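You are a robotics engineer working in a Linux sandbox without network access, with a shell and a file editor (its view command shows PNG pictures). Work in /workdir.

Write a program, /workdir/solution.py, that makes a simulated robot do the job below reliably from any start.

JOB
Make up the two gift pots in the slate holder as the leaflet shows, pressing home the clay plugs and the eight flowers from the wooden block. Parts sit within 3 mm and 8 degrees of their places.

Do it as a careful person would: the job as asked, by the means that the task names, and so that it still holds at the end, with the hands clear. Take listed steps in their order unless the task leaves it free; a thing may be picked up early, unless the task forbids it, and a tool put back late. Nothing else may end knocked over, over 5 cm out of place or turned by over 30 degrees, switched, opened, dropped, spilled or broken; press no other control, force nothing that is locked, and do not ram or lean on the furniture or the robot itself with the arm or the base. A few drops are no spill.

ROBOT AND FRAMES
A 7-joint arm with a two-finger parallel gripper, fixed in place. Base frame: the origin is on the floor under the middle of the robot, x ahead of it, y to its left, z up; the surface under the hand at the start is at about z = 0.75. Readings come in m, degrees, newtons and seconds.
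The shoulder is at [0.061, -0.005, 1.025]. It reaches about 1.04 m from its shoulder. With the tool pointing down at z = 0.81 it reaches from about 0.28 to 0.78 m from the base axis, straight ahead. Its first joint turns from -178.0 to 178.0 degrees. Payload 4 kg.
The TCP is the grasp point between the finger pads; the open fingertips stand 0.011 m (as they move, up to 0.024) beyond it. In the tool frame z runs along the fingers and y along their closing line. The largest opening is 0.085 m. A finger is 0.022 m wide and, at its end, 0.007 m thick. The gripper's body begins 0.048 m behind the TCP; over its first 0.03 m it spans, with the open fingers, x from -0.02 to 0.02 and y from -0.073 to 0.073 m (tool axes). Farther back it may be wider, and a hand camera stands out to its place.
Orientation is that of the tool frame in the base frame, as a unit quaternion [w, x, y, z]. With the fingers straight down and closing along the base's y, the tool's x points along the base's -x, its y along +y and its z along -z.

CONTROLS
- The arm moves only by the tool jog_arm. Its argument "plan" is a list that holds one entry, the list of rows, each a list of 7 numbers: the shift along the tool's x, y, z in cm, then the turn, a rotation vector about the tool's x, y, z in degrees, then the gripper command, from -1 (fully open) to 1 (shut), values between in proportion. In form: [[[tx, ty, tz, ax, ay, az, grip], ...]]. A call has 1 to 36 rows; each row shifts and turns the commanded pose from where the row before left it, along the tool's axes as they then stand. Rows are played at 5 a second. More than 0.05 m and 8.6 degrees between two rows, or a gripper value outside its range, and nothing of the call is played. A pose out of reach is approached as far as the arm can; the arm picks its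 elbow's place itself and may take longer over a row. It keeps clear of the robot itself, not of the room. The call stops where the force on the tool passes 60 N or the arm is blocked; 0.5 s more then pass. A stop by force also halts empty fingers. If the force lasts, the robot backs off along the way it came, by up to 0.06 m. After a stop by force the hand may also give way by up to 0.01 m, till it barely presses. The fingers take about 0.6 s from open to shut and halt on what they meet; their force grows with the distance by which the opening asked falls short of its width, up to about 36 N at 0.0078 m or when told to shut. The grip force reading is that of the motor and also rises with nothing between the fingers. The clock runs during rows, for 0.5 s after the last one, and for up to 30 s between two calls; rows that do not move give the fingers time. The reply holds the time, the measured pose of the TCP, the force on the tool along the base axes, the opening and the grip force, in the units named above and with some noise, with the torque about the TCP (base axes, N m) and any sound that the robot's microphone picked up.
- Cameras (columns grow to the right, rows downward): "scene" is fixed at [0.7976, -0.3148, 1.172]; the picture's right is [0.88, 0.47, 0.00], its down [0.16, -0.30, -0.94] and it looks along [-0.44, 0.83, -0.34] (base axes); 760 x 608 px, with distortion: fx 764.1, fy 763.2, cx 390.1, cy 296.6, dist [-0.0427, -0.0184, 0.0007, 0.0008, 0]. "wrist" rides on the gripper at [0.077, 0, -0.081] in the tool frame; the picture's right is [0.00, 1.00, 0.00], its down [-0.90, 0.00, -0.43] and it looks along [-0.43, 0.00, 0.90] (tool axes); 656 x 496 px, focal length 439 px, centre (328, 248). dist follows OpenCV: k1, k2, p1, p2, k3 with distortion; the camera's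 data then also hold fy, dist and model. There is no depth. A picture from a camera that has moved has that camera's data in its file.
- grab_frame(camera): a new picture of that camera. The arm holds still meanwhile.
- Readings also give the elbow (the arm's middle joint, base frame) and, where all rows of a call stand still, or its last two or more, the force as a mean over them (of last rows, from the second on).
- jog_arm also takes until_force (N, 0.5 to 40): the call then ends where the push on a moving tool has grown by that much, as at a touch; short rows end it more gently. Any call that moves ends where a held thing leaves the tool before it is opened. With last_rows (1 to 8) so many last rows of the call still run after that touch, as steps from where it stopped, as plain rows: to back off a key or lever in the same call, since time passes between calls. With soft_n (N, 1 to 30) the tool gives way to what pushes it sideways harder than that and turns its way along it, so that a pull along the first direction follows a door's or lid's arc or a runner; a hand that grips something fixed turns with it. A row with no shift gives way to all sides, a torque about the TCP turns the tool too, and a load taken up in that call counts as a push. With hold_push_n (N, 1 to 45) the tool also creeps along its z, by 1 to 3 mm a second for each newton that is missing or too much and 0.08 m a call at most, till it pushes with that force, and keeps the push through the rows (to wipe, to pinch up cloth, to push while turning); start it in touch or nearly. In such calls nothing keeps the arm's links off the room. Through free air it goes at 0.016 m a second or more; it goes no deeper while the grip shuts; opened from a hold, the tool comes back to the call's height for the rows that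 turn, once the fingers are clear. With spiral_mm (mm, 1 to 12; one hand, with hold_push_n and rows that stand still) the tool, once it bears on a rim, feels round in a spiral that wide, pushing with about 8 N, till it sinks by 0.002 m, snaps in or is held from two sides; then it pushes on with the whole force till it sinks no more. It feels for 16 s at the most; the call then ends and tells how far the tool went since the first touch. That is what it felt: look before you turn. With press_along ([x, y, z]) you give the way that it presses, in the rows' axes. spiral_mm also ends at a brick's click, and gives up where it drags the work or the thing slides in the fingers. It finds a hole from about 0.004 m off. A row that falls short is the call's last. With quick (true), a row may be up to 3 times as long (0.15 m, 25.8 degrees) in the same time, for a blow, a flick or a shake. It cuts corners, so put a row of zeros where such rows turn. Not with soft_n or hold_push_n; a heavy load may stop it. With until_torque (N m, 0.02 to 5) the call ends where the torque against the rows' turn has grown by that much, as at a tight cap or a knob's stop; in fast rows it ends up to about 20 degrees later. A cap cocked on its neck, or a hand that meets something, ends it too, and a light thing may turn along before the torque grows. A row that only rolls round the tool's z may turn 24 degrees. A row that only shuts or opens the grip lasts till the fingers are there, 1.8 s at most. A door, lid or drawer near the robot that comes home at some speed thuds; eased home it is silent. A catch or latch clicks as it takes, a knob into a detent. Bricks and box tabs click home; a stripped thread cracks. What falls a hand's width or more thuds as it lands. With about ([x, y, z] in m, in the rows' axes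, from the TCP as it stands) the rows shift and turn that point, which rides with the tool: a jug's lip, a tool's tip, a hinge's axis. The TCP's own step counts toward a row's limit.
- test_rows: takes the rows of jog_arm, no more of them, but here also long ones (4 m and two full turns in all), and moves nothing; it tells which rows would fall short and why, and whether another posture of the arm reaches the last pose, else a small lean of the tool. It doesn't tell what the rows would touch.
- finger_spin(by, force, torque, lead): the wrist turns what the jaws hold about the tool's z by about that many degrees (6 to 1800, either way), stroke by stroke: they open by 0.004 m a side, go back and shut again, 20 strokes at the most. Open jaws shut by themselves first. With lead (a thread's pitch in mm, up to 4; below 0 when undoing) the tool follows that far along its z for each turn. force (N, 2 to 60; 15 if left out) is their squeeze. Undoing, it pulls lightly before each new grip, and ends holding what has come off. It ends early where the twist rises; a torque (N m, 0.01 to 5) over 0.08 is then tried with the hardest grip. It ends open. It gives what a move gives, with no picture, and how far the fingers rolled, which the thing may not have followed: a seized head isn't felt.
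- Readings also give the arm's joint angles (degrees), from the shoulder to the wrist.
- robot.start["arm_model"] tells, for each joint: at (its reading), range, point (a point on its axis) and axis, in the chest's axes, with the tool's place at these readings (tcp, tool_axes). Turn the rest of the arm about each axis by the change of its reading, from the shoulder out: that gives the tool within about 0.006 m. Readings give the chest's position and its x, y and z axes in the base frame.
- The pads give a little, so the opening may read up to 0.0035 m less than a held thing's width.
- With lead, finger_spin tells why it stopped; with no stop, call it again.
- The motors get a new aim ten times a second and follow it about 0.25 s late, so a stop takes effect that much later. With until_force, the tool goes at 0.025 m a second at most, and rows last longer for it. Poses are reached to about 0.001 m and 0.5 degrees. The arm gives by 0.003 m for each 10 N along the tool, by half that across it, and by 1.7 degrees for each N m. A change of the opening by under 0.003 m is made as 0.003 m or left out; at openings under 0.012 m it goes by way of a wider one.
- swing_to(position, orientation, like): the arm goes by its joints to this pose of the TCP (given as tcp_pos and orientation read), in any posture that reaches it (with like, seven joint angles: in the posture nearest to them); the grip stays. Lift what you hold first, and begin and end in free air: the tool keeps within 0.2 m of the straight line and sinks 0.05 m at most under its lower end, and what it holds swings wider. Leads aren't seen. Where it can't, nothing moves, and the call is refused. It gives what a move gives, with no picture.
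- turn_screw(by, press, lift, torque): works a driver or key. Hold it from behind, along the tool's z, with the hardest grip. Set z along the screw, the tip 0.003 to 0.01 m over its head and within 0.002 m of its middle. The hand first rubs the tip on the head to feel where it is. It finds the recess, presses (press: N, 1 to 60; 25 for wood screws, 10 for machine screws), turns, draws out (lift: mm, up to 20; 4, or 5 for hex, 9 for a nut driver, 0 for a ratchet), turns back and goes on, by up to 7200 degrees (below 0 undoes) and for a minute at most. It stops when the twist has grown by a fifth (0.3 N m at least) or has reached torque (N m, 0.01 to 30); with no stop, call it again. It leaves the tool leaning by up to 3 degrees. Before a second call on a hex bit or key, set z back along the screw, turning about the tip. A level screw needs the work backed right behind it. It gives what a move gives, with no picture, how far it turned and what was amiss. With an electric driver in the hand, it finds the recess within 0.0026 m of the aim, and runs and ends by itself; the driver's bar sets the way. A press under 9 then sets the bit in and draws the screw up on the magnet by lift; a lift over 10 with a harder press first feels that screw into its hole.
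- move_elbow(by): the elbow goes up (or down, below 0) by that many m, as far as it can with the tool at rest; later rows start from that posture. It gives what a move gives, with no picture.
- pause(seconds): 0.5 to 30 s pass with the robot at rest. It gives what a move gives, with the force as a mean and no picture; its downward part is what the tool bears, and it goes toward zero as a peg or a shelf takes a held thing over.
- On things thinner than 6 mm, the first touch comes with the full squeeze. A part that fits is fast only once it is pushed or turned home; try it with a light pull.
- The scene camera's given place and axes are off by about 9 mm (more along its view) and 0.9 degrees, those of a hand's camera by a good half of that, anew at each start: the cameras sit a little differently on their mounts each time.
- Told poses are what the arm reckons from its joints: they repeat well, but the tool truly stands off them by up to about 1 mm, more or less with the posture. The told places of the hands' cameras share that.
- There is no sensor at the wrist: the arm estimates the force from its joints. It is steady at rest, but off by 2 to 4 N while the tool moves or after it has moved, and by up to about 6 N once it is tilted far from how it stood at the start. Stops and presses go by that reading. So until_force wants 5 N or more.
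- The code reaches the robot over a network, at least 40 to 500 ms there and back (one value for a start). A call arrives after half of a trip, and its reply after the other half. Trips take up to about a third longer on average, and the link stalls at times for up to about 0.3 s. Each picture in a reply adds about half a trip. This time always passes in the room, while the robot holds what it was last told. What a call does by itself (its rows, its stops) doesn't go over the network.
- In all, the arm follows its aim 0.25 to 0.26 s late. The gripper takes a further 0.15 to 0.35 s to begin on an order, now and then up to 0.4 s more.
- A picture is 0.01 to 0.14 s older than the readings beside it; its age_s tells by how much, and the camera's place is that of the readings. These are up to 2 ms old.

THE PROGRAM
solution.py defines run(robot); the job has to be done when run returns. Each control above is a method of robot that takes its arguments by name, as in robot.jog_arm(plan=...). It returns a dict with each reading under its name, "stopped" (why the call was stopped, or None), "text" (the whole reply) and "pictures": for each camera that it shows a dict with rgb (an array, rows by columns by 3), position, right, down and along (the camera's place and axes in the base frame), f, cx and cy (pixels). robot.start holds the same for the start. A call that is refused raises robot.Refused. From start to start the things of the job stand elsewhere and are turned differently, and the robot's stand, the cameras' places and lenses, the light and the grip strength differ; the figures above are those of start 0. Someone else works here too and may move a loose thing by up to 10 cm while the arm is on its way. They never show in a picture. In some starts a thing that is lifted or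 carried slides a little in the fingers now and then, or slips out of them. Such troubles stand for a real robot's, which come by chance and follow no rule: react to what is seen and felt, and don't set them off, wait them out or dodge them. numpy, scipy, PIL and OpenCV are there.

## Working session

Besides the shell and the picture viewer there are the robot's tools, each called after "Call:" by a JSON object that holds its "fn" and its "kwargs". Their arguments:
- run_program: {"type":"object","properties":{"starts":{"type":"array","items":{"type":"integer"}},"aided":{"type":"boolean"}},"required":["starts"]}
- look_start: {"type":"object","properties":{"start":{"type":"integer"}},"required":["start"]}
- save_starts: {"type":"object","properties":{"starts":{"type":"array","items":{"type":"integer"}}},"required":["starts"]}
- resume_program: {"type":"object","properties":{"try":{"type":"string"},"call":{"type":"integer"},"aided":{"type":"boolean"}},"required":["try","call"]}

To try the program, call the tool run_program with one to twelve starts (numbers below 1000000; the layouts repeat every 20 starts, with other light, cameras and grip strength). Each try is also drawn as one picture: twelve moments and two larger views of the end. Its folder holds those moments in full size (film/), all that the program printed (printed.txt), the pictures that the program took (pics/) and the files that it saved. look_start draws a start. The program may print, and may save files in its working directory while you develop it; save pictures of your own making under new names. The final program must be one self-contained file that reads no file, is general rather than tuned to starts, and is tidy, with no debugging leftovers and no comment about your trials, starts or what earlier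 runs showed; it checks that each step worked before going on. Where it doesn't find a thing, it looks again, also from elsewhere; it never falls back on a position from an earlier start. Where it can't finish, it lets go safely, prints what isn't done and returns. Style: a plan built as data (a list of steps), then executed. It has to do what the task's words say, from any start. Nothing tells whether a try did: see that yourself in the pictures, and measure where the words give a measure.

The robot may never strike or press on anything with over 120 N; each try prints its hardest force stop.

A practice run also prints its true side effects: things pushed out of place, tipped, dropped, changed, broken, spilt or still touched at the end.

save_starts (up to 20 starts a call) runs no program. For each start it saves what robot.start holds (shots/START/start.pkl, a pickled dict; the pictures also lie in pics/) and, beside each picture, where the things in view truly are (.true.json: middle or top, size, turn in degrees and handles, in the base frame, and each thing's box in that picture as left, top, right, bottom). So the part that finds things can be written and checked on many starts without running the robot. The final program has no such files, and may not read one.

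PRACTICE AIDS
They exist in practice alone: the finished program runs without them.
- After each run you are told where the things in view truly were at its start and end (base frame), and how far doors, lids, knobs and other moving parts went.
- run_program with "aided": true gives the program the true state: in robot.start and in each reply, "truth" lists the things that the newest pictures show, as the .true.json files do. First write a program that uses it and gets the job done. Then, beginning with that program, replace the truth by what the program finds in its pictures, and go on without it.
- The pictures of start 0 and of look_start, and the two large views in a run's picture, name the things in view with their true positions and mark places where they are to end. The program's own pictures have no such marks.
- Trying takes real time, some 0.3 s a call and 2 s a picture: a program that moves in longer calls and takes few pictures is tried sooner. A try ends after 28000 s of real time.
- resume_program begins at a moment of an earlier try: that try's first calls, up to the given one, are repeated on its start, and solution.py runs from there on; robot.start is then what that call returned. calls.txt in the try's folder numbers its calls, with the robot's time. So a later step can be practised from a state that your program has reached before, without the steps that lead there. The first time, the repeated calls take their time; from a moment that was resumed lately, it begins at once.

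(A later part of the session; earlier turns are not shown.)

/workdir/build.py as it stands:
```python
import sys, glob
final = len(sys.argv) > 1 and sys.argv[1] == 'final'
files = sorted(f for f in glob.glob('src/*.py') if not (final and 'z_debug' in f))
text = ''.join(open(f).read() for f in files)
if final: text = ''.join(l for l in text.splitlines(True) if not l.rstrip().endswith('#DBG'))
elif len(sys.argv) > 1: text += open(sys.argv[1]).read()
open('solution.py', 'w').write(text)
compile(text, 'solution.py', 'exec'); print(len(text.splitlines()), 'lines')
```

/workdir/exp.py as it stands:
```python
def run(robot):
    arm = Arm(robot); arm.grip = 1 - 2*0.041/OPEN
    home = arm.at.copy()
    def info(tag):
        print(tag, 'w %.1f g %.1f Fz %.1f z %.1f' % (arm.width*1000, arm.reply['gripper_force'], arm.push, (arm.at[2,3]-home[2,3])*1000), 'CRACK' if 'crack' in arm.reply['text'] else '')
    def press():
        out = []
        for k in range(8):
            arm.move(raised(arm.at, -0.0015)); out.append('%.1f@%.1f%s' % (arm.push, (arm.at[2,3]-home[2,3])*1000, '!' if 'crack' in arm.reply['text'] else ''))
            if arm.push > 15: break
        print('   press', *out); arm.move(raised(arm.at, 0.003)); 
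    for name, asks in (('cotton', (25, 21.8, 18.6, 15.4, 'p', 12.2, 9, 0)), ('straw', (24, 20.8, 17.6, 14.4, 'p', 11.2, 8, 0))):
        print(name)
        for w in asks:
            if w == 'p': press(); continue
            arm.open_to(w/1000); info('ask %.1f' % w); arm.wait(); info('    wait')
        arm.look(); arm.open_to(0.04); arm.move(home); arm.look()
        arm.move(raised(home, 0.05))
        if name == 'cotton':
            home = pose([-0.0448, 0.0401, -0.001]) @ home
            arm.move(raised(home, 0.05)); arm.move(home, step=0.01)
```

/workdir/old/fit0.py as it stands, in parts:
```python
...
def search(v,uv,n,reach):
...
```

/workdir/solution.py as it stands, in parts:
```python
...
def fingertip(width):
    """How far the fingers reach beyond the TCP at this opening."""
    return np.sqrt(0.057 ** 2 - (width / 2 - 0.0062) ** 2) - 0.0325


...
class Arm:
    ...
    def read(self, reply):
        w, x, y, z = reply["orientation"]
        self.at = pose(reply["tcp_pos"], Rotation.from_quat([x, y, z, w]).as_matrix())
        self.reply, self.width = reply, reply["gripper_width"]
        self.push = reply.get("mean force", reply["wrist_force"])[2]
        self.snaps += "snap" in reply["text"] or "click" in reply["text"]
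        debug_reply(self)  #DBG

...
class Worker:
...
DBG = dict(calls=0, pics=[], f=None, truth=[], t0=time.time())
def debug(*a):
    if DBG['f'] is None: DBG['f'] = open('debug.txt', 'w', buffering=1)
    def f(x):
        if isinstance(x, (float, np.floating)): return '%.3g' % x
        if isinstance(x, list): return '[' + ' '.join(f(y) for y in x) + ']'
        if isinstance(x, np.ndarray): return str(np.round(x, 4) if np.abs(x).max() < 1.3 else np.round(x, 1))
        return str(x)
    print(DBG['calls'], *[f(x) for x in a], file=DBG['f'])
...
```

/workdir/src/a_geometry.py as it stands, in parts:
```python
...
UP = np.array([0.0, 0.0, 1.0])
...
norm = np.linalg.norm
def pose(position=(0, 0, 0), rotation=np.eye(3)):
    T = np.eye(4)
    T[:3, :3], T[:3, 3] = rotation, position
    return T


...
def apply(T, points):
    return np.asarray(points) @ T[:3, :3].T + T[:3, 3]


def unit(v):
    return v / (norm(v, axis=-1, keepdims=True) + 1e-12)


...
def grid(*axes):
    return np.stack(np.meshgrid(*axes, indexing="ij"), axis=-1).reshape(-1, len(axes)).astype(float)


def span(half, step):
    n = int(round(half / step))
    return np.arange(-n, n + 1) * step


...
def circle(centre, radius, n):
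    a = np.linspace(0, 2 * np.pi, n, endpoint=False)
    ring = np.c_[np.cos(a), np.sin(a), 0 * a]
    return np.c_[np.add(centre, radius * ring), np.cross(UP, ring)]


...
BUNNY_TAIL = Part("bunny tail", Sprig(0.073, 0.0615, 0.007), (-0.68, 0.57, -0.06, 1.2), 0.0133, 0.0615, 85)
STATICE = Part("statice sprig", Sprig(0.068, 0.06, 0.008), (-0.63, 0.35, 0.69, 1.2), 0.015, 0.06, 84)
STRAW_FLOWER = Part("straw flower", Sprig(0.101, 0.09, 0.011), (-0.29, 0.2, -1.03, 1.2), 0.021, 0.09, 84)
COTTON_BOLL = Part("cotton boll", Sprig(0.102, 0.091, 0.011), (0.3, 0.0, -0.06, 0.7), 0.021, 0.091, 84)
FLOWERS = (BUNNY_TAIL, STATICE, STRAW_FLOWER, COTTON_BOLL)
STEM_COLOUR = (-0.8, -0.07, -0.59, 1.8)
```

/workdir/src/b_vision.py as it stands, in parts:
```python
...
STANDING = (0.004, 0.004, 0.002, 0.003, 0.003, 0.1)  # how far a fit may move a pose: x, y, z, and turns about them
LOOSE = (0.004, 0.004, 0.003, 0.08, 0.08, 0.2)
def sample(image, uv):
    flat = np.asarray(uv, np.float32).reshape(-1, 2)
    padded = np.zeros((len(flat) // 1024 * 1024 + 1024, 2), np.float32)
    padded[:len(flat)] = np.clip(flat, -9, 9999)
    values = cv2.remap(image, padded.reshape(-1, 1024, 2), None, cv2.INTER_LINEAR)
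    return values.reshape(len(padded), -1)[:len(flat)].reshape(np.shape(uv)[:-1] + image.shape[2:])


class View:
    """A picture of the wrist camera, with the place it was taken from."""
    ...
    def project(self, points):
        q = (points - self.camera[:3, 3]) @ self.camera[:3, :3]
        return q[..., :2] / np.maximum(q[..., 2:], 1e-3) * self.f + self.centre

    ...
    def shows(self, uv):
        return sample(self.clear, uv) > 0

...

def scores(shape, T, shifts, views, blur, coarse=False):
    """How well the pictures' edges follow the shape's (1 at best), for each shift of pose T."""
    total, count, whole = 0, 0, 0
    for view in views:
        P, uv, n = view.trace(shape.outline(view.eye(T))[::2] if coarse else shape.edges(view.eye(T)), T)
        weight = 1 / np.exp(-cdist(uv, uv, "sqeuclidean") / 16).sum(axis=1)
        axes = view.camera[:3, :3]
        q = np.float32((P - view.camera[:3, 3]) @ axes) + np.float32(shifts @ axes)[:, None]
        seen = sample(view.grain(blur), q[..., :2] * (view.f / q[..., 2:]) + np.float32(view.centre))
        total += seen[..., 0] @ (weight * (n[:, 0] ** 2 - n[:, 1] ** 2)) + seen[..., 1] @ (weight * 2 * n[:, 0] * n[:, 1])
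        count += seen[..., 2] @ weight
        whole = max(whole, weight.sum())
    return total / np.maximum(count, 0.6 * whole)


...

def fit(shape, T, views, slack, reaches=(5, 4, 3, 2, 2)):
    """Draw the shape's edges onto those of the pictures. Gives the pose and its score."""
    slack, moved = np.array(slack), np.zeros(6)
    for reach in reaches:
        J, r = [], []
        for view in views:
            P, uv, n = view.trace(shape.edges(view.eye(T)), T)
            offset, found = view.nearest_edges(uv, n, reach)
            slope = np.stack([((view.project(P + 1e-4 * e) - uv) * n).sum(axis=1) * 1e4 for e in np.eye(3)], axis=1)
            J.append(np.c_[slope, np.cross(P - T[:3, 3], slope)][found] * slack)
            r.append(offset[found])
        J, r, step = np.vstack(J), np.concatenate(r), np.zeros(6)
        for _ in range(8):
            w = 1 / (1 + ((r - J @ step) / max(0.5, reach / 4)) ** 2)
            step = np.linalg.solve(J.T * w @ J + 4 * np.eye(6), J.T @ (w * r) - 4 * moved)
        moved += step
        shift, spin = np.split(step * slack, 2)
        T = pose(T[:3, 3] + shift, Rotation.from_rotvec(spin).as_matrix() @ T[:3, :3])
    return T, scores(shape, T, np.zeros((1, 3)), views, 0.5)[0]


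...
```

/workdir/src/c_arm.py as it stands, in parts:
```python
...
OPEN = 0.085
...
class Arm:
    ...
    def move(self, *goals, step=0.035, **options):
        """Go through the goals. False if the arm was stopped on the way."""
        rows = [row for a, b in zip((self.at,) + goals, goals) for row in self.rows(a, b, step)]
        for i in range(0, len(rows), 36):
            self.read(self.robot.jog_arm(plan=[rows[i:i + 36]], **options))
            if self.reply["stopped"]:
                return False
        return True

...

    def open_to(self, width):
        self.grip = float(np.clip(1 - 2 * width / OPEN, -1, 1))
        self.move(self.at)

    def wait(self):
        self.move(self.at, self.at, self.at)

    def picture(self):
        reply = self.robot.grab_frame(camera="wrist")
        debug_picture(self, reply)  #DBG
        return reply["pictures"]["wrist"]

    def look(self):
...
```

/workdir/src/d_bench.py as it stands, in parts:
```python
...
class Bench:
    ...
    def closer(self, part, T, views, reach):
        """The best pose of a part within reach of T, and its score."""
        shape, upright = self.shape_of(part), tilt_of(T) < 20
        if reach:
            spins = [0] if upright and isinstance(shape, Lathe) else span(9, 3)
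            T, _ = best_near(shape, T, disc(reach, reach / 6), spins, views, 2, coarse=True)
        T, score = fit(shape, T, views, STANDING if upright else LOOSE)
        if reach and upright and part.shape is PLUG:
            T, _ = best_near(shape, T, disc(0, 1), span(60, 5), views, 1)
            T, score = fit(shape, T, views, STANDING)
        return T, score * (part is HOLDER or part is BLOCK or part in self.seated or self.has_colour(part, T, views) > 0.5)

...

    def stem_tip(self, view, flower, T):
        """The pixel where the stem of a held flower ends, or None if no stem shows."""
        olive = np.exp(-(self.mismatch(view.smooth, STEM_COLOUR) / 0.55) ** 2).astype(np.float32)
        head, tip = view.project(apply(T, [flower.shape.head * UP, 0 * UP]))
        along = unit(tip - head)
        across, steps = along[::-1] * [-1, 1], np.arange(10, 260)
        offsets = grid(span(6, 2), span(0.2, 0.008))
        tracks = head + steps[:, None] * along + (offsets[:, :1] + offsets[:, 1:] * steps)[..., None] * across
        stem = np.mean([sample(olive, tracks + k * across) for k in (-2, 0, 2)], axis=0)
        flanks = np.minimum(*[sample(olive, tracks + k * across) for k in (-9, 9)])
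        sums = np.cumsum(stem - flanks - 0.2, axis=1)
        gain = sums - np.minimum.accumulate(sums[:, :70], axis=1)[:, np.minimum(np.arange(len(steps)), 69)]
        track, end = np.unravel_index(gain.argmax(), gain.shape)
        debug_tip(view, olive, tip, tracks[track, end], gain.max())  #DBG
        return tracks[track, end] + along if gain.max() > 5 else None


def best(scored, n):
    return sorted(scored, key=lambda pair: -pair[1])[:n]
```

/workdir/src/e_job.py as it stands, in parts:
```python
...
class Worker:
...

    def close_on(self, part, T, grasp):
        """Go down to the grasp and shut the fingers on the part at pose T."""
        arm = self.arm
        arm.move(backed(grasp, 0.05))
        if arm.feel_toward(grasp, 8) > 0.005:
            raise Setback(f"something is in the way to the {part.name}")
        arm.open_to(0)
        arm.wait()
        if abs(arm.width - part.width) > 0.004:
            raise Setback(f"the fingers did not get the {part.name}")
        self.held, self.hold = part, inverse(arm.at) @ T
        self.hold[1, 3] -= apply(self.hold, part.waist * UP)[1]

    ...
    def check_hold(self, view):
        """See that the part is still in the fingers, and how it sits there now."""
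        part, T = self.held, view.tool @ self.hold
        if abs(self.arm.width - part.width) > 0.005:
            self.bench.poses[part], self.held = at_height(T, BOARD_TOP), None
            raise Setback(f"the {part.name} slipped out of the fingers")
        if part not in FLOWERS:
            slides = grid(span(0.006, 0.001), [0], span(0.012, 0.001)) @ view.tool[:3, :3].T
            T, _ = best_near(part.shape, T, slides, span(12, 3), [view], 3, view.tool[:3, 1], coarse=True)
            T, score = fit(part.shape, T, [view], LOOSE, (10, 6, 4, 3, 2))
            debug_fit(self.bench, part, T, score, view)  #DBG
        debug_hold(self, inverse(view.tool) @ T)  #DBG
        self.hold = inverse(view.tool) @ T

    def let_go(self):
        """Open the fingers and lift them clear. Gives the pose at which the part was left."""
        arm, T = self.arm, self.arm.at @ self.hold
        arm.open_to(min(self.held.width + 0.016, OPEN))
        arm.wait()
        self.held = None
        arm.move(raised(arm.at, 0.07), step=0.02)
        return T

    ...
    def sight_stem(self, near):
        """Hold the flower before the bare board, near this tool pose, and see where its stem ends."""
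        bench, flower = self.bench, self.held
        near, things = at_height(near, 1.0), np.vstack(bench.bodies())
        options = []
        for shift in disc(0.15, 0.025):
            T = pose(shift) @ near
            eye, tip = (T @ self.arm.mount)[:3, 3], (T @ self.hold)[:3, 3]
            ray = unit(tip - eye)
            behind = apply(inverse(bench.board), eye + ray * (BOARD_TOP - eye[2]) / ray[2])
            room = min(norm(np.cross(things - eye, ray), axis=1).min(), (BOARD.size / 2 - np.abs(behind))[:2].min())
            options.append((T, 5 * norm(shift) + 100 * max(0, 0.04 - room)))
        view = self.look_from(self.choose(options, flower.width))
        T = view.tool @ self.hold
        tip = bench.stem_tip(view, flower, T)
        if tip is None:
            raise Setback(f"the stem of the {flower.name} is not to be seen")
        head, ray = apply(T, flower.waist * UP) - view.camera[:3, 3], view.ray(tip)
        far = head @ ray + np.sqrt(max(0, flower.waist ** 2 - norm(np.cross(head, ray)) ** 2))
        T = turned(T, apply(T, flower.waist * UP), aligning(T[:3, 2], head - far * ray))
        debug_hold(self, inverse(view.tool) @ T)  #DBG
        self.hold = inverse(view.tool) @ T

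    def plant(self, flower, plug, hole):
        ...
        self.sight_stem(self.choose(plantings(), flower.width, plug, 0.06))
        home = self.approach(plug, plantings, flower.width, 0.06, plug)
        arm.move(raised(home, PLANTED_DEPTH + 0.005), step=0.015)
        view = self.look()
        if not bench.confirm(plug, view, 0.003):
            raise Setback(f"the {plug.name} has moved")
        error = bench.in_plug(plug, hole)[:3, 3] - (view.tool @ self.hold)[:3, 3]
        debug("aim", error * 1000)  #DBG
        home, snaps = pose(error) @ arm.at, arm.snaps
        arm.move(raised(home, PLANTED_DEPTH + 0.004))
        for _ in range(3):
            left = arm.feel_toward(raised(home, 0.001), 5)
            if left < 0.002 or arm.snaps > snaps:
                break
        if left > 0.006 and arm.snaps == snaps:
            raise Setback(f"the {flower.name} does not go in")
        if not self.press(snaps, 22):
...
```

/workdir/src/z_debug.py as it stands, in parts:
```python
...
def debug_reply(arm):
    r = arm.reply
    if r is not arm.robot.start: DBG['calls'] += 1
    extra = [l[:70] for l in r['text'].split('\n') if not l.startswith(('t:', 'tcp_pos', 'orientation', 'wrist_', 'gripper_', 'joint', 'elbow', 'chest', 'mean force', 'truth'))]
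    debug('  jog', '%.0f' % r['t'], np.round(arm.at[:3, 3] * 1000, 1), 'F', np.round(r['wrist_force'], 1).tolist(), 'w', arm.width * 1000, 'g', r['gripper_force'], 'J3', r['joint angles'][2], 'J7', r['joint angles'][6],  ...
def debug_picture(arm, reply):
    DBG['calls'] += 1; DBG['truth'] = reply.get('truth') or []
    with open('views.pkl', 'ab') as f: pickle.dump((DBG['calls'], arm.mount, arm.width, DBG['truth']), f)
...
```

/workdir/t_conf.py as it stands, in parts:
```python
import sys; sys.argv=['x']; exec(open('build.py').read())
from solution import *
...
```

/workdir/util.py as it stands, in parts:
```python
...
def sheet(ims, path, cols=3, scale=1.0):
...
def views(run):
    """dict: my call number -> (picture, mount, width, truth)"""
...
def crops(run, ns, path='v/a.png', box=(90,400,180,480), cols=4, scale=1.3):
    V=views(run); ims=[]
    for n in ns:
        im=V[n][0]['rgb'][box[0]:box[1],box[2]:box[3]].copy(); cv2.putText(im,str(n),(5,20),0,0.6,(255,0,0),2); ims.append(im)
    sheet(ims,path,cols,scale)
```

```bash
cd /workdir; python3 -c "
from util import *
V=views('011_start60'); W=views('011_start63')
ims=[V[k][0]['rgb'] for k in (115,)]+[W[k][0]['rgb'] for k in (294,299,303)]
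sheet(ims,'v/a.png',2,1)
"; awk '$1>=292 && $1<=325' runs/011_start63/debug.txt | grep -v direct | cut -c1-190; grep -h "aim\|depth" runs/011_start6[1-5]/debug.txt | awk '{printf "%s ", $0; if(/depth/) print ""}' | cut -c1-100
```

```text
292   jog 415 [ 535.5  307.5 1052.7] F [1.3 2.3 2.1] w 40.3 J3 -7.9 J7 -7.8
292 choose [0.6378 0.358  0.8685] roll -1.78 lean 10 gap 0.0149
293   jog 417 [636.8 357.6 968.4] F [-1.8 0.5 1.4] w 40.3 J3 -6.4 J7 -4.7
294 fit flower block [0.5663 0.3255 0.7691] yaw 136.5 tilt 0.1 score 0.874 err [1.3 0.5 -1.9] -0.499 0
295   jog 418 [630.8 353.3 917.3] F [0.2 0.6 0.8] w 40.3 J3 -6.5 J7 -4.8
296   jog 422 [636.3 358.4 866.5] F [0.2 -0.3 2.7] w 40.3 J3 -6.2 J7 -5.1
297   jog 423 [636.  358.7 866.7] F [-0.2 -0.4 2.8] w 17.6 J3 -6.2 J7 -5.1
298   jog 424 [636.1 358.7 866.7] F [-0.1 -0.3 3] w 17.6 J3 -6.2 J7 -5.1
299 hold cotton boll [-14.9 0.1 104] change [0 0 0] 0.000115 truth in hand [-6.4 1.2 51.4] mine [-6.1 0 53.8] tilt 1
300   jog 426 [635.9 358.3 894.6] F [0 -0.1 -0.6] w 17.6 J3 -6.3 J7 -4.9
301 hold cotton boll [-14.9 0.1 104] change [0 -0 0] 0.000115 truth in hand [-6.1 1.1 51.3] mine [-6.1 0 53.8] tilt 1
301 choose [0.3803 0.4422 0.9209] roll 22.8 lean 8.43 gap 0.00857
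301 choose [0.3053 0.4672 1.    ] roll 14.6 lean 8.43 gap 0.098
302   jog 430 [ 306.6  469.3 1001.7] F [0.8 -0.9 1] w 17.6 J3 -21.4 J7 7.9
303 hold cotton boll [-14.9 0.1 104] change [0 0 -0] 0.000115 truth in hand [-6.7 0.7 51.3] mine [-6.1 0 53.8] tilt 2
303 tip [322.3 262.9] [ 3.6 15.5] gain 12.3
303 hold cotton boll [-21.7 1.8 102] change [-6.8 1.7 -1.5] 4.53 truth in hand [-6.7 0.7 51.3] mine [-9.1 0.8 53.1] tilt 2
303 choose [0.3801 0.4412 0.9207] roll 22.9 lean 12.9 gap 0.00847
304   jog 432 [379.9 440.6 980.9] F [1.1 0 1.4] w 17.6 J3 -22.3 J7 19.6
305 hold cotton boll [-21.7 1.8 102] change [-0 -0 0] 0.000115 truth in hand [-6.4 0.7 51.8] mine [-9.1 0.8 53.1] tilt 3
305 fit green plug [0.3802 0.4437 0.8028] yaw -133.2 tilt 0.1 score 0.899 err [0.2 0.7 0.8] -0.159 0
306   jog 434 [379.9 442.6 940.2] F [0.9 -0.1 1.9] w 18 J3 -21.7 J7 19.1
307 hold cotton boll [-21.7 1.8 102] change [0 0 -0] 0.000115 truth in hand [-7 1 50.9] mine [-9.1 0.8 53.1] tilt 3
307 fit green plug [0.3802 0.4435 0.8031] yaw -133.5 tilt 0.1 score 0.824 err [0.2 0.5 1.1] -0.548 0
307 aim [ -0.6  -0.5 -18.9]
308   jog 435 [380.  442.5 940.9] F [0.9 -0.1 2] w 18 J3 -21.7 J7 19.1
309   jog 437 [379.6 442.5 933.6] F [1 -1.7 0.2] w 18 J3 -21.6 J7 19 stopped in row 5: the force on the tool changed by as much as was aske
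310   jog 438 [379.9 442.4 933.6] F [0.1 -1.1 1.7] w 18 J3 -21.5 J7 19 stopped in row 3: the force on the tool changed by as much as was aske
311   jog 439 [379.6 442.3 933.6] F [0.6 -0.9 2] w 18 J3 -21.6 J7 18.9 stopped in row 3: the force on the tool changed by as much as was aske
311 SETBACK the cotton boll does not go in
312   jog 440 [379.4 442.1 949.7] F [1.7 -0.2 0] w 18 J3 -22 J7 19.2
312 ===== cotton boll into the green plug, middle
312 choose [0.3799 0.442  0.9218] roll 22.5 lean 12.9 gap 0.00847
312 choose [0.4049 0.367  1.    ] roll 29.8 lean 12.9 gap 0.0993
313   jog 442 [ 404.6  367.2 1000.1] F [0.1 -1 0.9] w 18 J3 -23.4 J7 28.8
314 hold cotton boll [-21.7 1.8 102] change [0 0 0] 0.000115 truth in hand [-7.6 0.3 50.7] mine [-9.1 0.8 53.1] tilt 2
314 tip [326.  277.4] [ 0.4 -4.8] gain 14.1
314 hold cotton boll [-19 2 103] change [2.7 0.2 0.7] 1.78 truth in hand [-7.6 0.3 50.7] mine [-7.9 0.9 53.4] tilt 2
314 choose [0.38   0.4425 0.9219] roll 22.4 lean 11.1 gap 0.00841
315   jog 444 [380.4 442.4 981.5] F [0.4 0.7 0.7] w 18 J3 -22 J7 18
316 hold cotton boll [-19 2 103] change [0 0 -0] 0.000115 truth in hand [-7.5 0.9 51] mine [-7.9 0.9 53.4] tilt 0
316 fit green plug [0.3807 0.444  0.8032] yaw -133.4 tilt 0.1 score 0.908 err [0.7 1 1.2] -0.433 0
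317   jog 446 [380.1 442.8 942.3] F [1.1 0.1 1.4] w 18 J3 -21.6 J7 18
318 hold cotton boll [-19 2 103] change [-0 0 0] 0.000115 truth in hand [-6.7 1.1 51] mine [-7.9 0.9 53.4] tilt 0
318 fit green plug [0.3805 0.4436 0.8031] yaw -133.8 tilt 0.1 score 0.872 err [0.5 0.6 1.1] -0.781 0
318 aim [ -0.8  -0.3 -20.3]
319   jog 447 [379.1 442.1 939.8] F [0.7 -0.1 1.1] w 18 J3 -21.6 J7 17.9
320   jog 449 [379.6 443.  932.5] F [0.6 -0.2 -0.7] w 18 J3 -21.5 J7 17.8 stopped in row 4: the force on the tool changed by as much as was aske
321   jog 450 [379.3 441.8 922.7] F [1.1 0 2.2] w 18 J3 -21.3 J7 17.7
322   jog 451 [379.2 441.9 921.6] F [0.9 -0.8 2.1] w 18 J3 -21.3 J7 17.7
323   jog 452 [379.3 442.  921.4] F [0.9 -0.7 4] w 18 J3 -21.3 J7 17.7
324   jog 452 [379.4 442.2 921.2] F [0.5 -1.3 7.3] w 18 J3 -21.3 J7 17.7
325   jog 453 [379.2 442.2 921.1] F [1 -1.2 8.2] w 18 J3 -21.2 J7 17.6
133 aim [ -1.2  -1.1 -19.3] 139 depth 14.5 snap 1 
159 aim [ -0.8  -1.8 -19.1] 166 depth 14.3 snap 1 
186 aim [  0.2  -0.3 -18.4] 192 depth 14.7 snap 1 
212 aim [ -0.7  -0.  -19.8] 218 depth 14.7 snap 1 
238 aim [ -0.2  -0.3 -18.2] 243 depth 14.8 snap 1 
263 aim [ -0.8  -0.4 -19.5] 269 depth 14.6 snap 1 
289 aim [ -0.3  -2.2 -19.7] 296 depth 14.8 snap 1 
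316 aim [  0.1  -0.2 -19. ] 322 depth 15.2 snap 1 
121 aim [  0.8   0.2 -19.7] 128 depth 14.8 snap 1 
148 aim [  0.1   0.1 -19.5] 156 depth 14.7 snap 1 
176 aim [  0.1   0.4 -19.5] 184 depth 14.5 snap 1 
204 aim [ -0.3  -1.2 -19.7] 212 depth 15.7 snap 1 
232 aim [ -0.1  -0.8 -17.8] 239 depth 14.7 snap 1 
259 aim [  0.1   1.6 -18.9] 265 depth 11.5 snap 1 
132 aim [ -0.    0.4 -19.3] 138 depth 14.2 snap 1 
158 aim [ -0.5  -0.  -18.6] 164 depth 14.8 snap 1 
184 aim [ -1.3   0.3 -19.5] 191 depth 14.3 snap 1 
211 aim [ -0.7  -1.6 -19.4] 219 depth 15.1 snap 1 
239 aim [ -0.8  -0.1 -20.3] 246 depth 13.7 snap 1 
266 aim [ -1.1   0.2 -18.6] 274 depth 14.8 snap 1 
307 aim [ -0.6  -0.5 -18.9] 318 aim [ -0.8  -0.3 -20.3] 326 depth 16.6 snap 1 
347 aim [ -1.3   0.5 -19.4] 356 depth 15.1 snap 1 
121 aim [  1.1  -0.8 -19.7] 129 depth 15.1 snap 1 
149 aim [  2.1   0.1 -18.4] 156 depth 14.9 snap 1 
176 aim [  0.7  -0.  -18.8] 182 depth 14.1 snap 1 
202 aim [  0.4  -0.5 -20.2] 207 depth 14.8 snap 1 
227 aim [ -0.9  -0.5 -19.3] 232 depth 14.3 snap 1 
252 aim [  0.9  -1.2 -20. ] 258 depth 14.9 snap 1 
278 aim [ -0.1   0.5 -19.1] 285 depth 15.2 snap 1 
305 aim [  0.9  -2.  -19.5] 311 depth 15.3 snap 1 
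147 aim [  0.1   0.6 -19.2] 153 depth 14.3 snap 1 
173 aim [ -1.1   0.1 -19.5] 178 depth 14.6 snap 1 
198 aim [ -0.2   0.  -20. ] 202 depth 13.8 snap 1 
222 aim [  0.4  -0.7 -19.8] 227 depth 14.5 snap 1 
247 aim [  0.3   0.5 -20. ] 253 depth 14.2 snap 1 
273 aim [ -0.7  -0.5 -19. ] 278 depth 14.5 snap 1 
298 aim [ -0.7  -0.1 -19.3] 304 depth 15.4 snap 1 
324 aim [ -0.6  -0.2 -19.3] 329 depth 15.3 snap 1 
```

View /workdir/v/a.png

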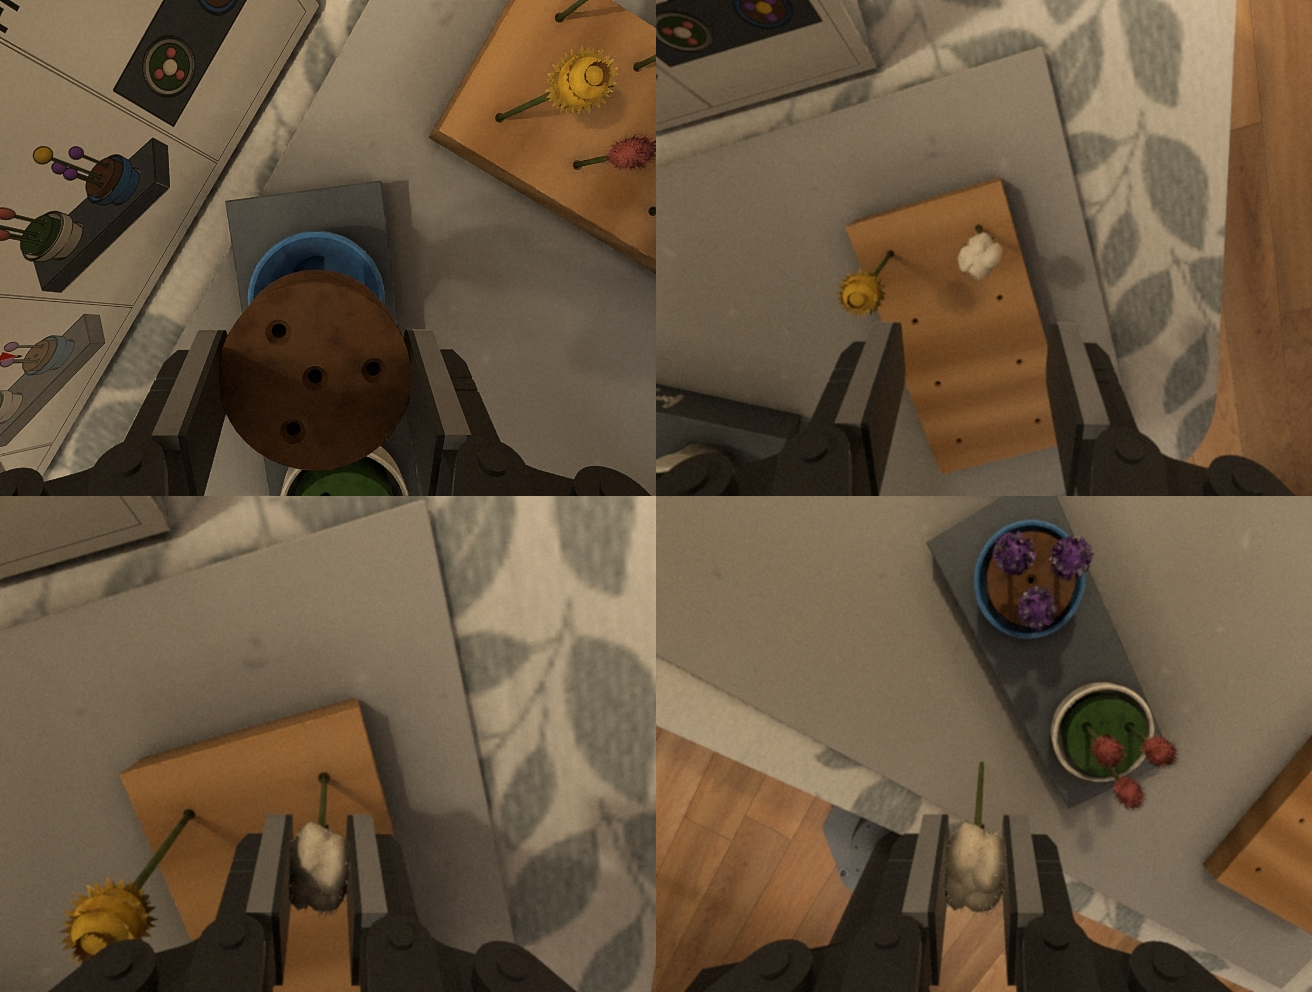

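```bash
cd /workdir; python3 - <<'EOF'
def between(path, a, b, new):
    s=open(path).read(); i=s.index(a); j=s.index(b,i); open(path,'w').write(s[:i]+new+s[j:])
def sub(path, old, new, count=1):
    s=open(path).read(); assert s.count(old)>=1, (path, old); open(path,'w').write(s.replace(old,new,count))
between('src/d_bench.py','\n    def stem_tip','\n\ndef best(','')
sub('src/a_geometry.py','STEM_COLOUR = (-0.8, -0.07, -0.59, 1.8)\n','')
open('src/b_vision.py','a').write('''

def stem_tip(view, head, tip):
    """The pixel where a stem ends that is expected to run from head to tip, or None if no stem shows.

    The stem is a thin line that is greener than what lies on both sides of it.
    """
    log = np.log(cv2.GaussianBlur(view.rgb, (0, 0), 0.8) + 4)
    green = log @ np.float32([-0.1, 0.8, -1])
    head, tip = view.project(np.array([head, tip]))
    along = unit(tip - head)
    across, steps = along[::-1] * [-1, 1], np.arange(25, 280)
    offsets = grid(span(8, 2), span(0.3, 0.008))
    tracks = head + steps[:, None] * along + (offsets[:, :1] + offsets[:, 1:] * steps)[..., None] * across
    ridge = np.mean([sample(green, tracks + k * across) for k in (-1, 0, 1)], axis=0)
    ridge -= np.maximum(*[sample(green, tracks + k * across) for k in (-8, 8)])
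    level = 0.15
    for _ in range(2):
        sums = np.cumsum(np.clip(ridge, 0, 4 * level) - level, axis=1)
        gain = sums - np.minimum.accumulate(sums[:, :50], axis=1)[:, np.minimum(np.arange(len(steps)), 49)]
        track, end = np.unravel_index(gain.argmax(), gain.shape)
        level = max(0.05, np.median(ridge[track, max(0, end - 15):end + 1]) / 2)
    debug("tip", tip, tracks[track, end] - tip, "gain", gain.max(), "level", level)  #DBG
    return tracks[track, end] + along if gain.max() > 10 * level else None
''')
EOF
cat > t_tip.py <<'EOF'
import sys,re; runs=sys.argv[1:]; sys.argv=['x']; exec(open('build.py').read())
from solution import *
import solution as S
from util import *
out=[]; S.debug=lambda *a: out.append(a)
ims=[]
for run in runs:
    V=views(run); L=open(f'runs/{run}/debug.txt').read().split('\n')
    for i,l in enumerate(L):
        if re.match(r'\d+ tip',l):
            n=int(l.split()[0]); h=L[i-1]; fl=[f for f in FLOWERS if f.name in h][0]
            tip=np.array(re.search(r'\[(.*?)\]',h).group(1).split(),float)/1000
            p,m,w,t=V[n]; v=View(p,m)
            head=np.array([0,0,fingertip(fl.width)-0.009])
            px=stem_tip(v,apply(v.tool,head),apply(v.tool,tip))
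            c=np.round(px).astype(int)
            im=cv2.resize(p['rgb'][c[1]-15:c[1]+25,c[0]-12:c[0]+12],None,fx=5,fy=5,interpolation=cv2.INTER_CUBIC)
            im=np.clip(im*(150/im.mean()),0,255).astype(np.uint8)
            q=((px-[c[0]-12,c[1]-15]+0.5)*5).astype(int); cv2.circle(im,tuple(q),2,(255,0,0),-1)
            cv2.putText(im,'%.0f %.2f'%(out[-1][4],out[-1][6]),(2,14),0,0.5,(0,0,255),1); ims.append(im)
sheet(ims,'v/a.png',13,1)
EOF
python3 t_tip.py 011_start61 011_start62 011_start63 011_start64 011_start65
```

```text
1229 lines
```

View /workdir/v/a.png

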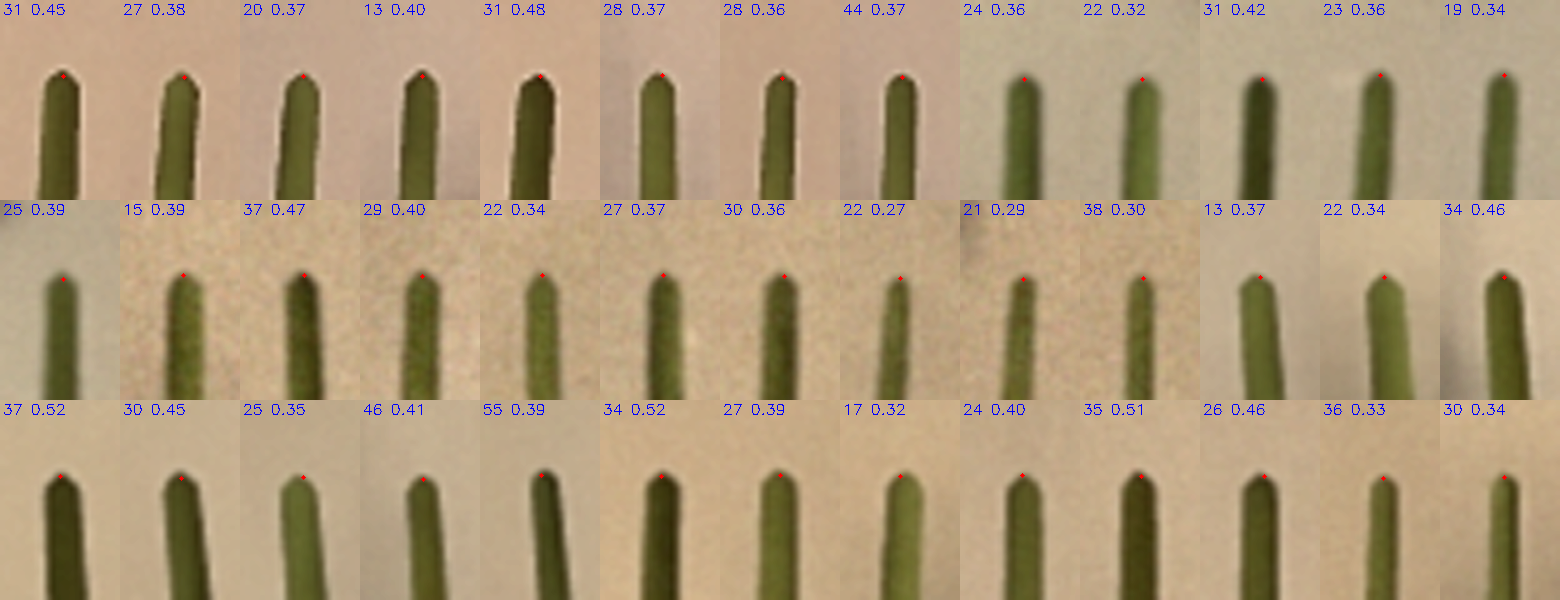

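```bash
cd /workdir; sed -i 's/return tracks\[track, end\] + along if/return tracks[track, end] if/' src/b_vision.py; cat > slides.py <<'EOF'
import sys,re,glob,numpy as np
for d in sorted(glob.glob(f'runs/{sys.argv[1]}_*')):
    last=None; step=''
    for l in open(d+'/debug.txt'):
        if '=====' in l: last=None; step=l.split('=====')[1].strip()
        m=re.match(r'(\d+) hold .*truth in hand \[(.*?)\] mine \[(.*?)\] tilt (\d+)',l)
        if m:
            p=np.array(m.group(2).split(),float); q=np.array(m.group(3).split(),float)
            if last is None and np.linalg.norm(p-q)>3.2: print(d[5:],m.group(1),step,'first off',p-q,m.group(4))
            if last is not None and np.linalg.norm(p-last)>1.9: print(d[5:],m.group(1),step,'slid',np.round(p-last,1),'tilt',m.group(4))
            last=p
        if 'SETBACK' in l or 'thud' in l or 'crack' in l or 'left the' in l or 'leaves' in l: print(d[5:],step,'|',l.strip()[:150])
EOF
python3 slides.py 011 | grep -v "start60.*holder"
```

```text
011_start60 36 white pot into the left socket slid [16.5 -0.3 11.1] tilt 0
011_start61 21 white pot into the left socket first off [ 2.  -0.1 -2.5] 1
011_start61 36 white pot into the left socket slid [17.2  0.6  9.9] tilt 1
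011_start62 257 statice into the brown plug, back right slid [-0.4  1.   2.8] tilt 1
011_start62 259 statice into the brown plug, back right slid [ 1.3 -0.7 -4.8] tilt 1
011_start62 cotton boll into the green plug, middle | 275   jog 474 [600.6 313.  867.5] F [1.4 0.5 1] w 17.1 J3 -7.3 J7 -18.4 heard: crack
011_start62 cotton boll into the green plug, middle | 280 SETBACK the fingers did not get the cotton boll
011_start62 cotton boll into the green plug, middle | 293 SETBACK the fingers did not get the cotton boll
011_start62 cotton boll into the green plug, middle | 306 SETBACK the fingers did not get the cotton boll
011_start63 cotton boll into the green plug, middle | 284   jog 404 [637.3 359.7 868.1] F [0.5 0.7 3] w 17.6 J3 5.2 J7 -51.1 heard: crack
011_start63 cotton boll into the green plug, middle | 289 SETBACK the fingers did not get the cotton boll
011_start63 cotton boll into the green plug, middle | 311 SETBACK the cotton boll does not go in
011_start65 21 white pot into the left socket first off [ 1.8  1.2 -3.9] 0
011_start65 36 white pot into the left socket slid [19.2 -0.4 11.6] tilt 0
011_start65 112 brown plug into the blue pot slid [15.7 -0.8 21.4] tilt 0
011_start65 cotton boll into the green plug, middle | 289   jog 498 [ 543.  -261.3  868.2] F [-0.8 0.5 1.3] w 18.2 J3 9 J7 4.1 heard: crack
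011_start65 straw flower into the brown plug, middle | 315   jog 538 [ 542.4 -201.4  868.2] F [-0.7 -0.3 1] w 17.5 J3 9.3 J7 -1.3 heard: crack
```

```bash
cd /workdir; awk '$1>=247 && $1<=268' runs/011_start62/debug.txt | grep -v "direct\|choose" | cut -c1-190;  python3 -c "
from util import *
V=views('011_start62'); ks=[k for k in V if 248<=k<=260]; print(ks)
crops('011_start62',ks,box=(230,420,250,410),cols=6,scale=2)
"
```

```text
247   jog 428 [488.5 280.7 888.3] F [0 0.4 0.8] w 35.1 J3 -16.4 J7 3.1
248   jog 431 [490.2 279.5 837.8] F [0.5 0.8 1.6] w 35.1 J3 -15 J7 1.8
249   jog 433 [490.6 279.4 838.4] F [-0.5 0.2 2.3] w 15.3 J3 -14.9 J7 1.7
250   jog 434 [490.6 279.4 838.4] F [-0.1 0.4 2.4] w 15.3 J3 -14.9 J7 1.7
251 hold statice sprig [-0.4 -0.3 75.8] change [-0 -0 -0] 0.000115 truth in hand [-1.4 -1 40.4] mine [-0.5 -0.1 41.8] tilt 1
252   jog 437 [489.9 279.5 866.5] F [0.1 -0.2 -1.3] w 15.3 J3 -15.5 J7 2.3
253 hold statice sprig [-0.4 -0.3 75.8] change [0 0 0] 0.000115 truth in hand [-1 -0.4 40.5] mine [-0.5 -0.1 41.8] tilt 1
254   jog 442 [419.1 459.6 999.1] F [0 -1.2 0.7] w 15.3 J3 -3.7 J7 -65.1
255 hold statice sprig [-0.4 -0.3 75.8] change [0 0 0] 0.000115 truth in hand [-1.2 -0.1 40.1] mine [-0.5 -0.1 41.8] tilt 1
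255 tip [323.1 253.2] [-2.2  4.9] gain 21.8
255 hold statice sprig [-2.2 -1.2 75.8] change [-1.8 -0.9 -0] 1.91 truth in hand [-1.2 -0.1 40.1] mine [-1.2 -0.5 41.8] tilt 1
256   jog 445 [470.5 507.7 953.9] F [-0.9 0.3 0] w 15.3 J3 -2.5 J7 -64.2
257 hold statice sprig [-2.2 -1.2 75.8] change [-0 0 0] 0.000115 truth in hand [-1.6 0.9 42.9] mine [-1.2 -0.5 41.8] tilt 1
257 fit brown plug [0.4547 0.5127 0.8021] yaw -42.8 tilt 0.0 score 0.917 err [0.7 -0.3 0.1] -0.777 0
258   jog 447 [470.3 507.4 908.1] F [0.5 -1 1.2] w 15.6 J3 -2.4 J7 -64.7
259 hold statice sprig [-2.2 -1.2 75.8] change [-0 -0 0] 0.000115 truth in hand [-0.3 0.2 38.1] mine [-1.2 -0.5 41.8] tilt 1
259 fit brown plug [0.4541 0.5128 0.802 ] yaw -42.6 tilt 0.0 score 0.915 err [0.1 -0.2 -0] -0.55 0
259 aim [  0.1   1.6 -18.9]
260   jog 449 [470.5 509.3 909.3] F [1 -0.7 -0.2] w 15.6 J3 -2.2 J7 -65
261   jog 451 [470.6 509.4 893. ] F [-0.4 -0.3 0.5] w 15.6 J3 -2.3 J7 -64.8 stopped in row 5: the force on the tool changed by as much as was aske
262   jog 452 [470.9 508.9 892.8] F [0.6 0.1 4.4] w 15.6 J3 -2.3 J7 -65.3
263   jog 453 [470.5 509.5 892.7] F [1 -0.8 7.2] w 15.6 J3 -2.3 J7 -64.6
264   jog 454 [470.7 509.4 892.6] F [0.6 -1.1 10.2] w 15.6 J3 -2.4 J7 -64.6
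265   jog 456 [470.7 509.4 892.2] F [0 -1.3 10.3] w 15.6 J3 -2.4 J7 -64.6 heard: snap
265 depth 11.5 snap 1
266   jog 458 [470.6 509.1 891.6] F [0.9 -0.5 1.2] w 31.2 J3 -2.3 J7 -64.6
267   jog 459 [470.6 509.1 891.7] F [1 -0.3 1.1] w 31.2 J3 -2.3 J7 -64.6
268   jog 461 [469.3 508.6 954.7] F [0 0 -1.3] w 31.2 J3 -2.1 J7 -64.3
[251, 253, 255, 257, 259]
```

View /workdir/v/a.png

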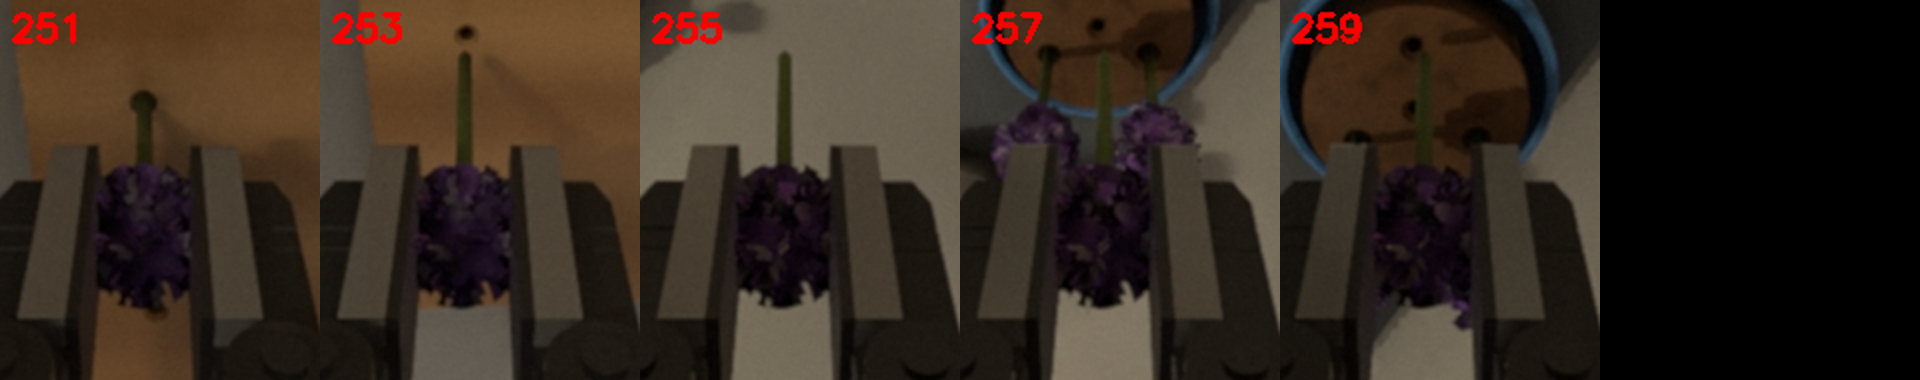

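```bash
cd /workdir; python3 - <<'EOF'
def between(path, a, b, new):
    s=open(path).read(); i=s.index(a); j=s.index(b,i); open(path,'w').write(s[:i]+new+s[j:])
def sub(path, old, new, count=1):
    s=open(path).read(); assert s.count(old)>=1, (path, old); open(path,'w').write(s.replace(old,new,count))
A,B,C,D,E=['src/'+n+'.py' for n in ('a_geometry','b_vision','c_arm','d_bench','e_job')]
sub(A,"1.2), 0.015, 0.06, 84)","1.2), 0.0152, 0.06, 84)")
sub(A,"1.2), 0.021, 0.09, 84)","1.2), 0.0203, 0.09, 84)")
sub(A,"0.7), 0.021, 0.091, 84)","0.7), 0.0203, 0.091, 84)")
sub(B,"np.maximum(count, 0.6 * whole)","np.maximum(count, least * whole)")
sub(B,"def scores(shape, T, shifts, views, blur, coarse=False):\n    \"\"\"How well the pictures' edges follow the shape's (1 at best), for each shift of pose T.\"\"\"",
"def scores(shape, T, shifts, views, blur, coarse=False, least=0.6):\n    \"\"\"How well the pictures' edges follow the shape's (1 at best), for each shift of pose T.\n\n    The score falls off if less than the share least of the shape is in sight.\n    \"\"\"")
sub(B,"scores(shape, T, np.zeros((1, 3)), views, 0.5)[0]","scores(shape, T, np.zeros((1, 3)), views, 0.5, least=least)[0]")
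sub(B,"def fit(shape, T, views, slack, reaches=(5, 4, 3, 2, 2)):","def fit(shape, T, views, slack, reaches=(5, 4, 3, 2, 2), least=0.6):")
sub(D,"        T, score = fit(shape, T, views, STANDING if upright else LOOSE)\n","        T, score = fit(shape, T, views, STANDING if upright else LOOSE, least=0.6 if reach else 0.3)\n")
sub(C,'''        rows = [row for a, b in zip((self.at,) + goals, goals) for row in self.rows(a, b, step)]
''','''        rows = [row for a, b in zip((self.at,) + goals, goals) for row in self.rows(a, b, step)]
        rows += [] if options else [[0] * 6 + [self.grip]] * 2
''')
between(C,'''    def open_to(''','''    def picture(''','''    def open_to(self, *widths):
        rows = [[0] * 6 + [float(np.clip(1 - 2 * width / OPEN, -1, 1))] for width in widths]
        self.grip = rows[-1][6]
        self.read(self.robot.jog_arm(plan=[rows + rows[-1:] * 2]))

    def squeeze(self, width, fully):
        """Close in short steps: a flower's head breaks if the fingers come fast or press with their whole force."""
        self.open_to(*(width + 0.0042 - 0.0032 * np.arange(4)), *[0] * fully)

''')
sub(C,'''        reply = self.robot.grab_frame(camera="wrist")
        debug_picture(self, reply)  #DBG
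        return reply["pictures"]["wrist"]
''','''        self.read(self.robot.grab_frame(camera="wrist"))
        debug_picture(self, self.reply)  #DBG
        return self.reply["pictures"]["wrist"]
''')
sub('src/z_debug.py',"    DBG['calls'] += 1; DBG['truth']","    DBG['truth']")
sub('src/z_debug.py',"    extra = [","    if r.get('pictures') and r is not arm.robot.start and r['text'].count('\\n') >= 0 and len(r['pictures']) == 1 and DBG.get('at') is not None and norm(DBG['at'] - arm.at[:3, 3]) < 0.0005: return\n    DBG['at'] = arm.at[:3, 3]\n    extra = [")
sub(E,'''        arm.open_to(0)
        arm.wait()
        if abs(arm.width - part.width) > 0.004:''','''        arm.squeeze(part.width, fully=part not in FLOWERS)
        if not self.grips(part):''')
sub(E,'''        if abs(self.arm.width - part.width) > 0.005:''','''        if not self.grips(part):''')
sub(E,'''    def close_on(''','''    def grips(self, part):
        return abs(self.arm.width - part.width) < 0.0035

    def close_on(''')
sub(E,'''        arm.wait()
        self.held = None''','''        self.held = None''')
sub(E,"        tip = bench.stem_tip(view, flower, T)\n","        tip = stem_tip(view, apply(T, flower.waist * UP), T[:3, 3])\n")
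sub(E,"        home, snaps = pose(error) @ arm.at, arm.snaps","        home, snaps = pose(error) @ view.tool, arm.snaps")
EOF
python3 build.py
```

```text
1238 lines
```

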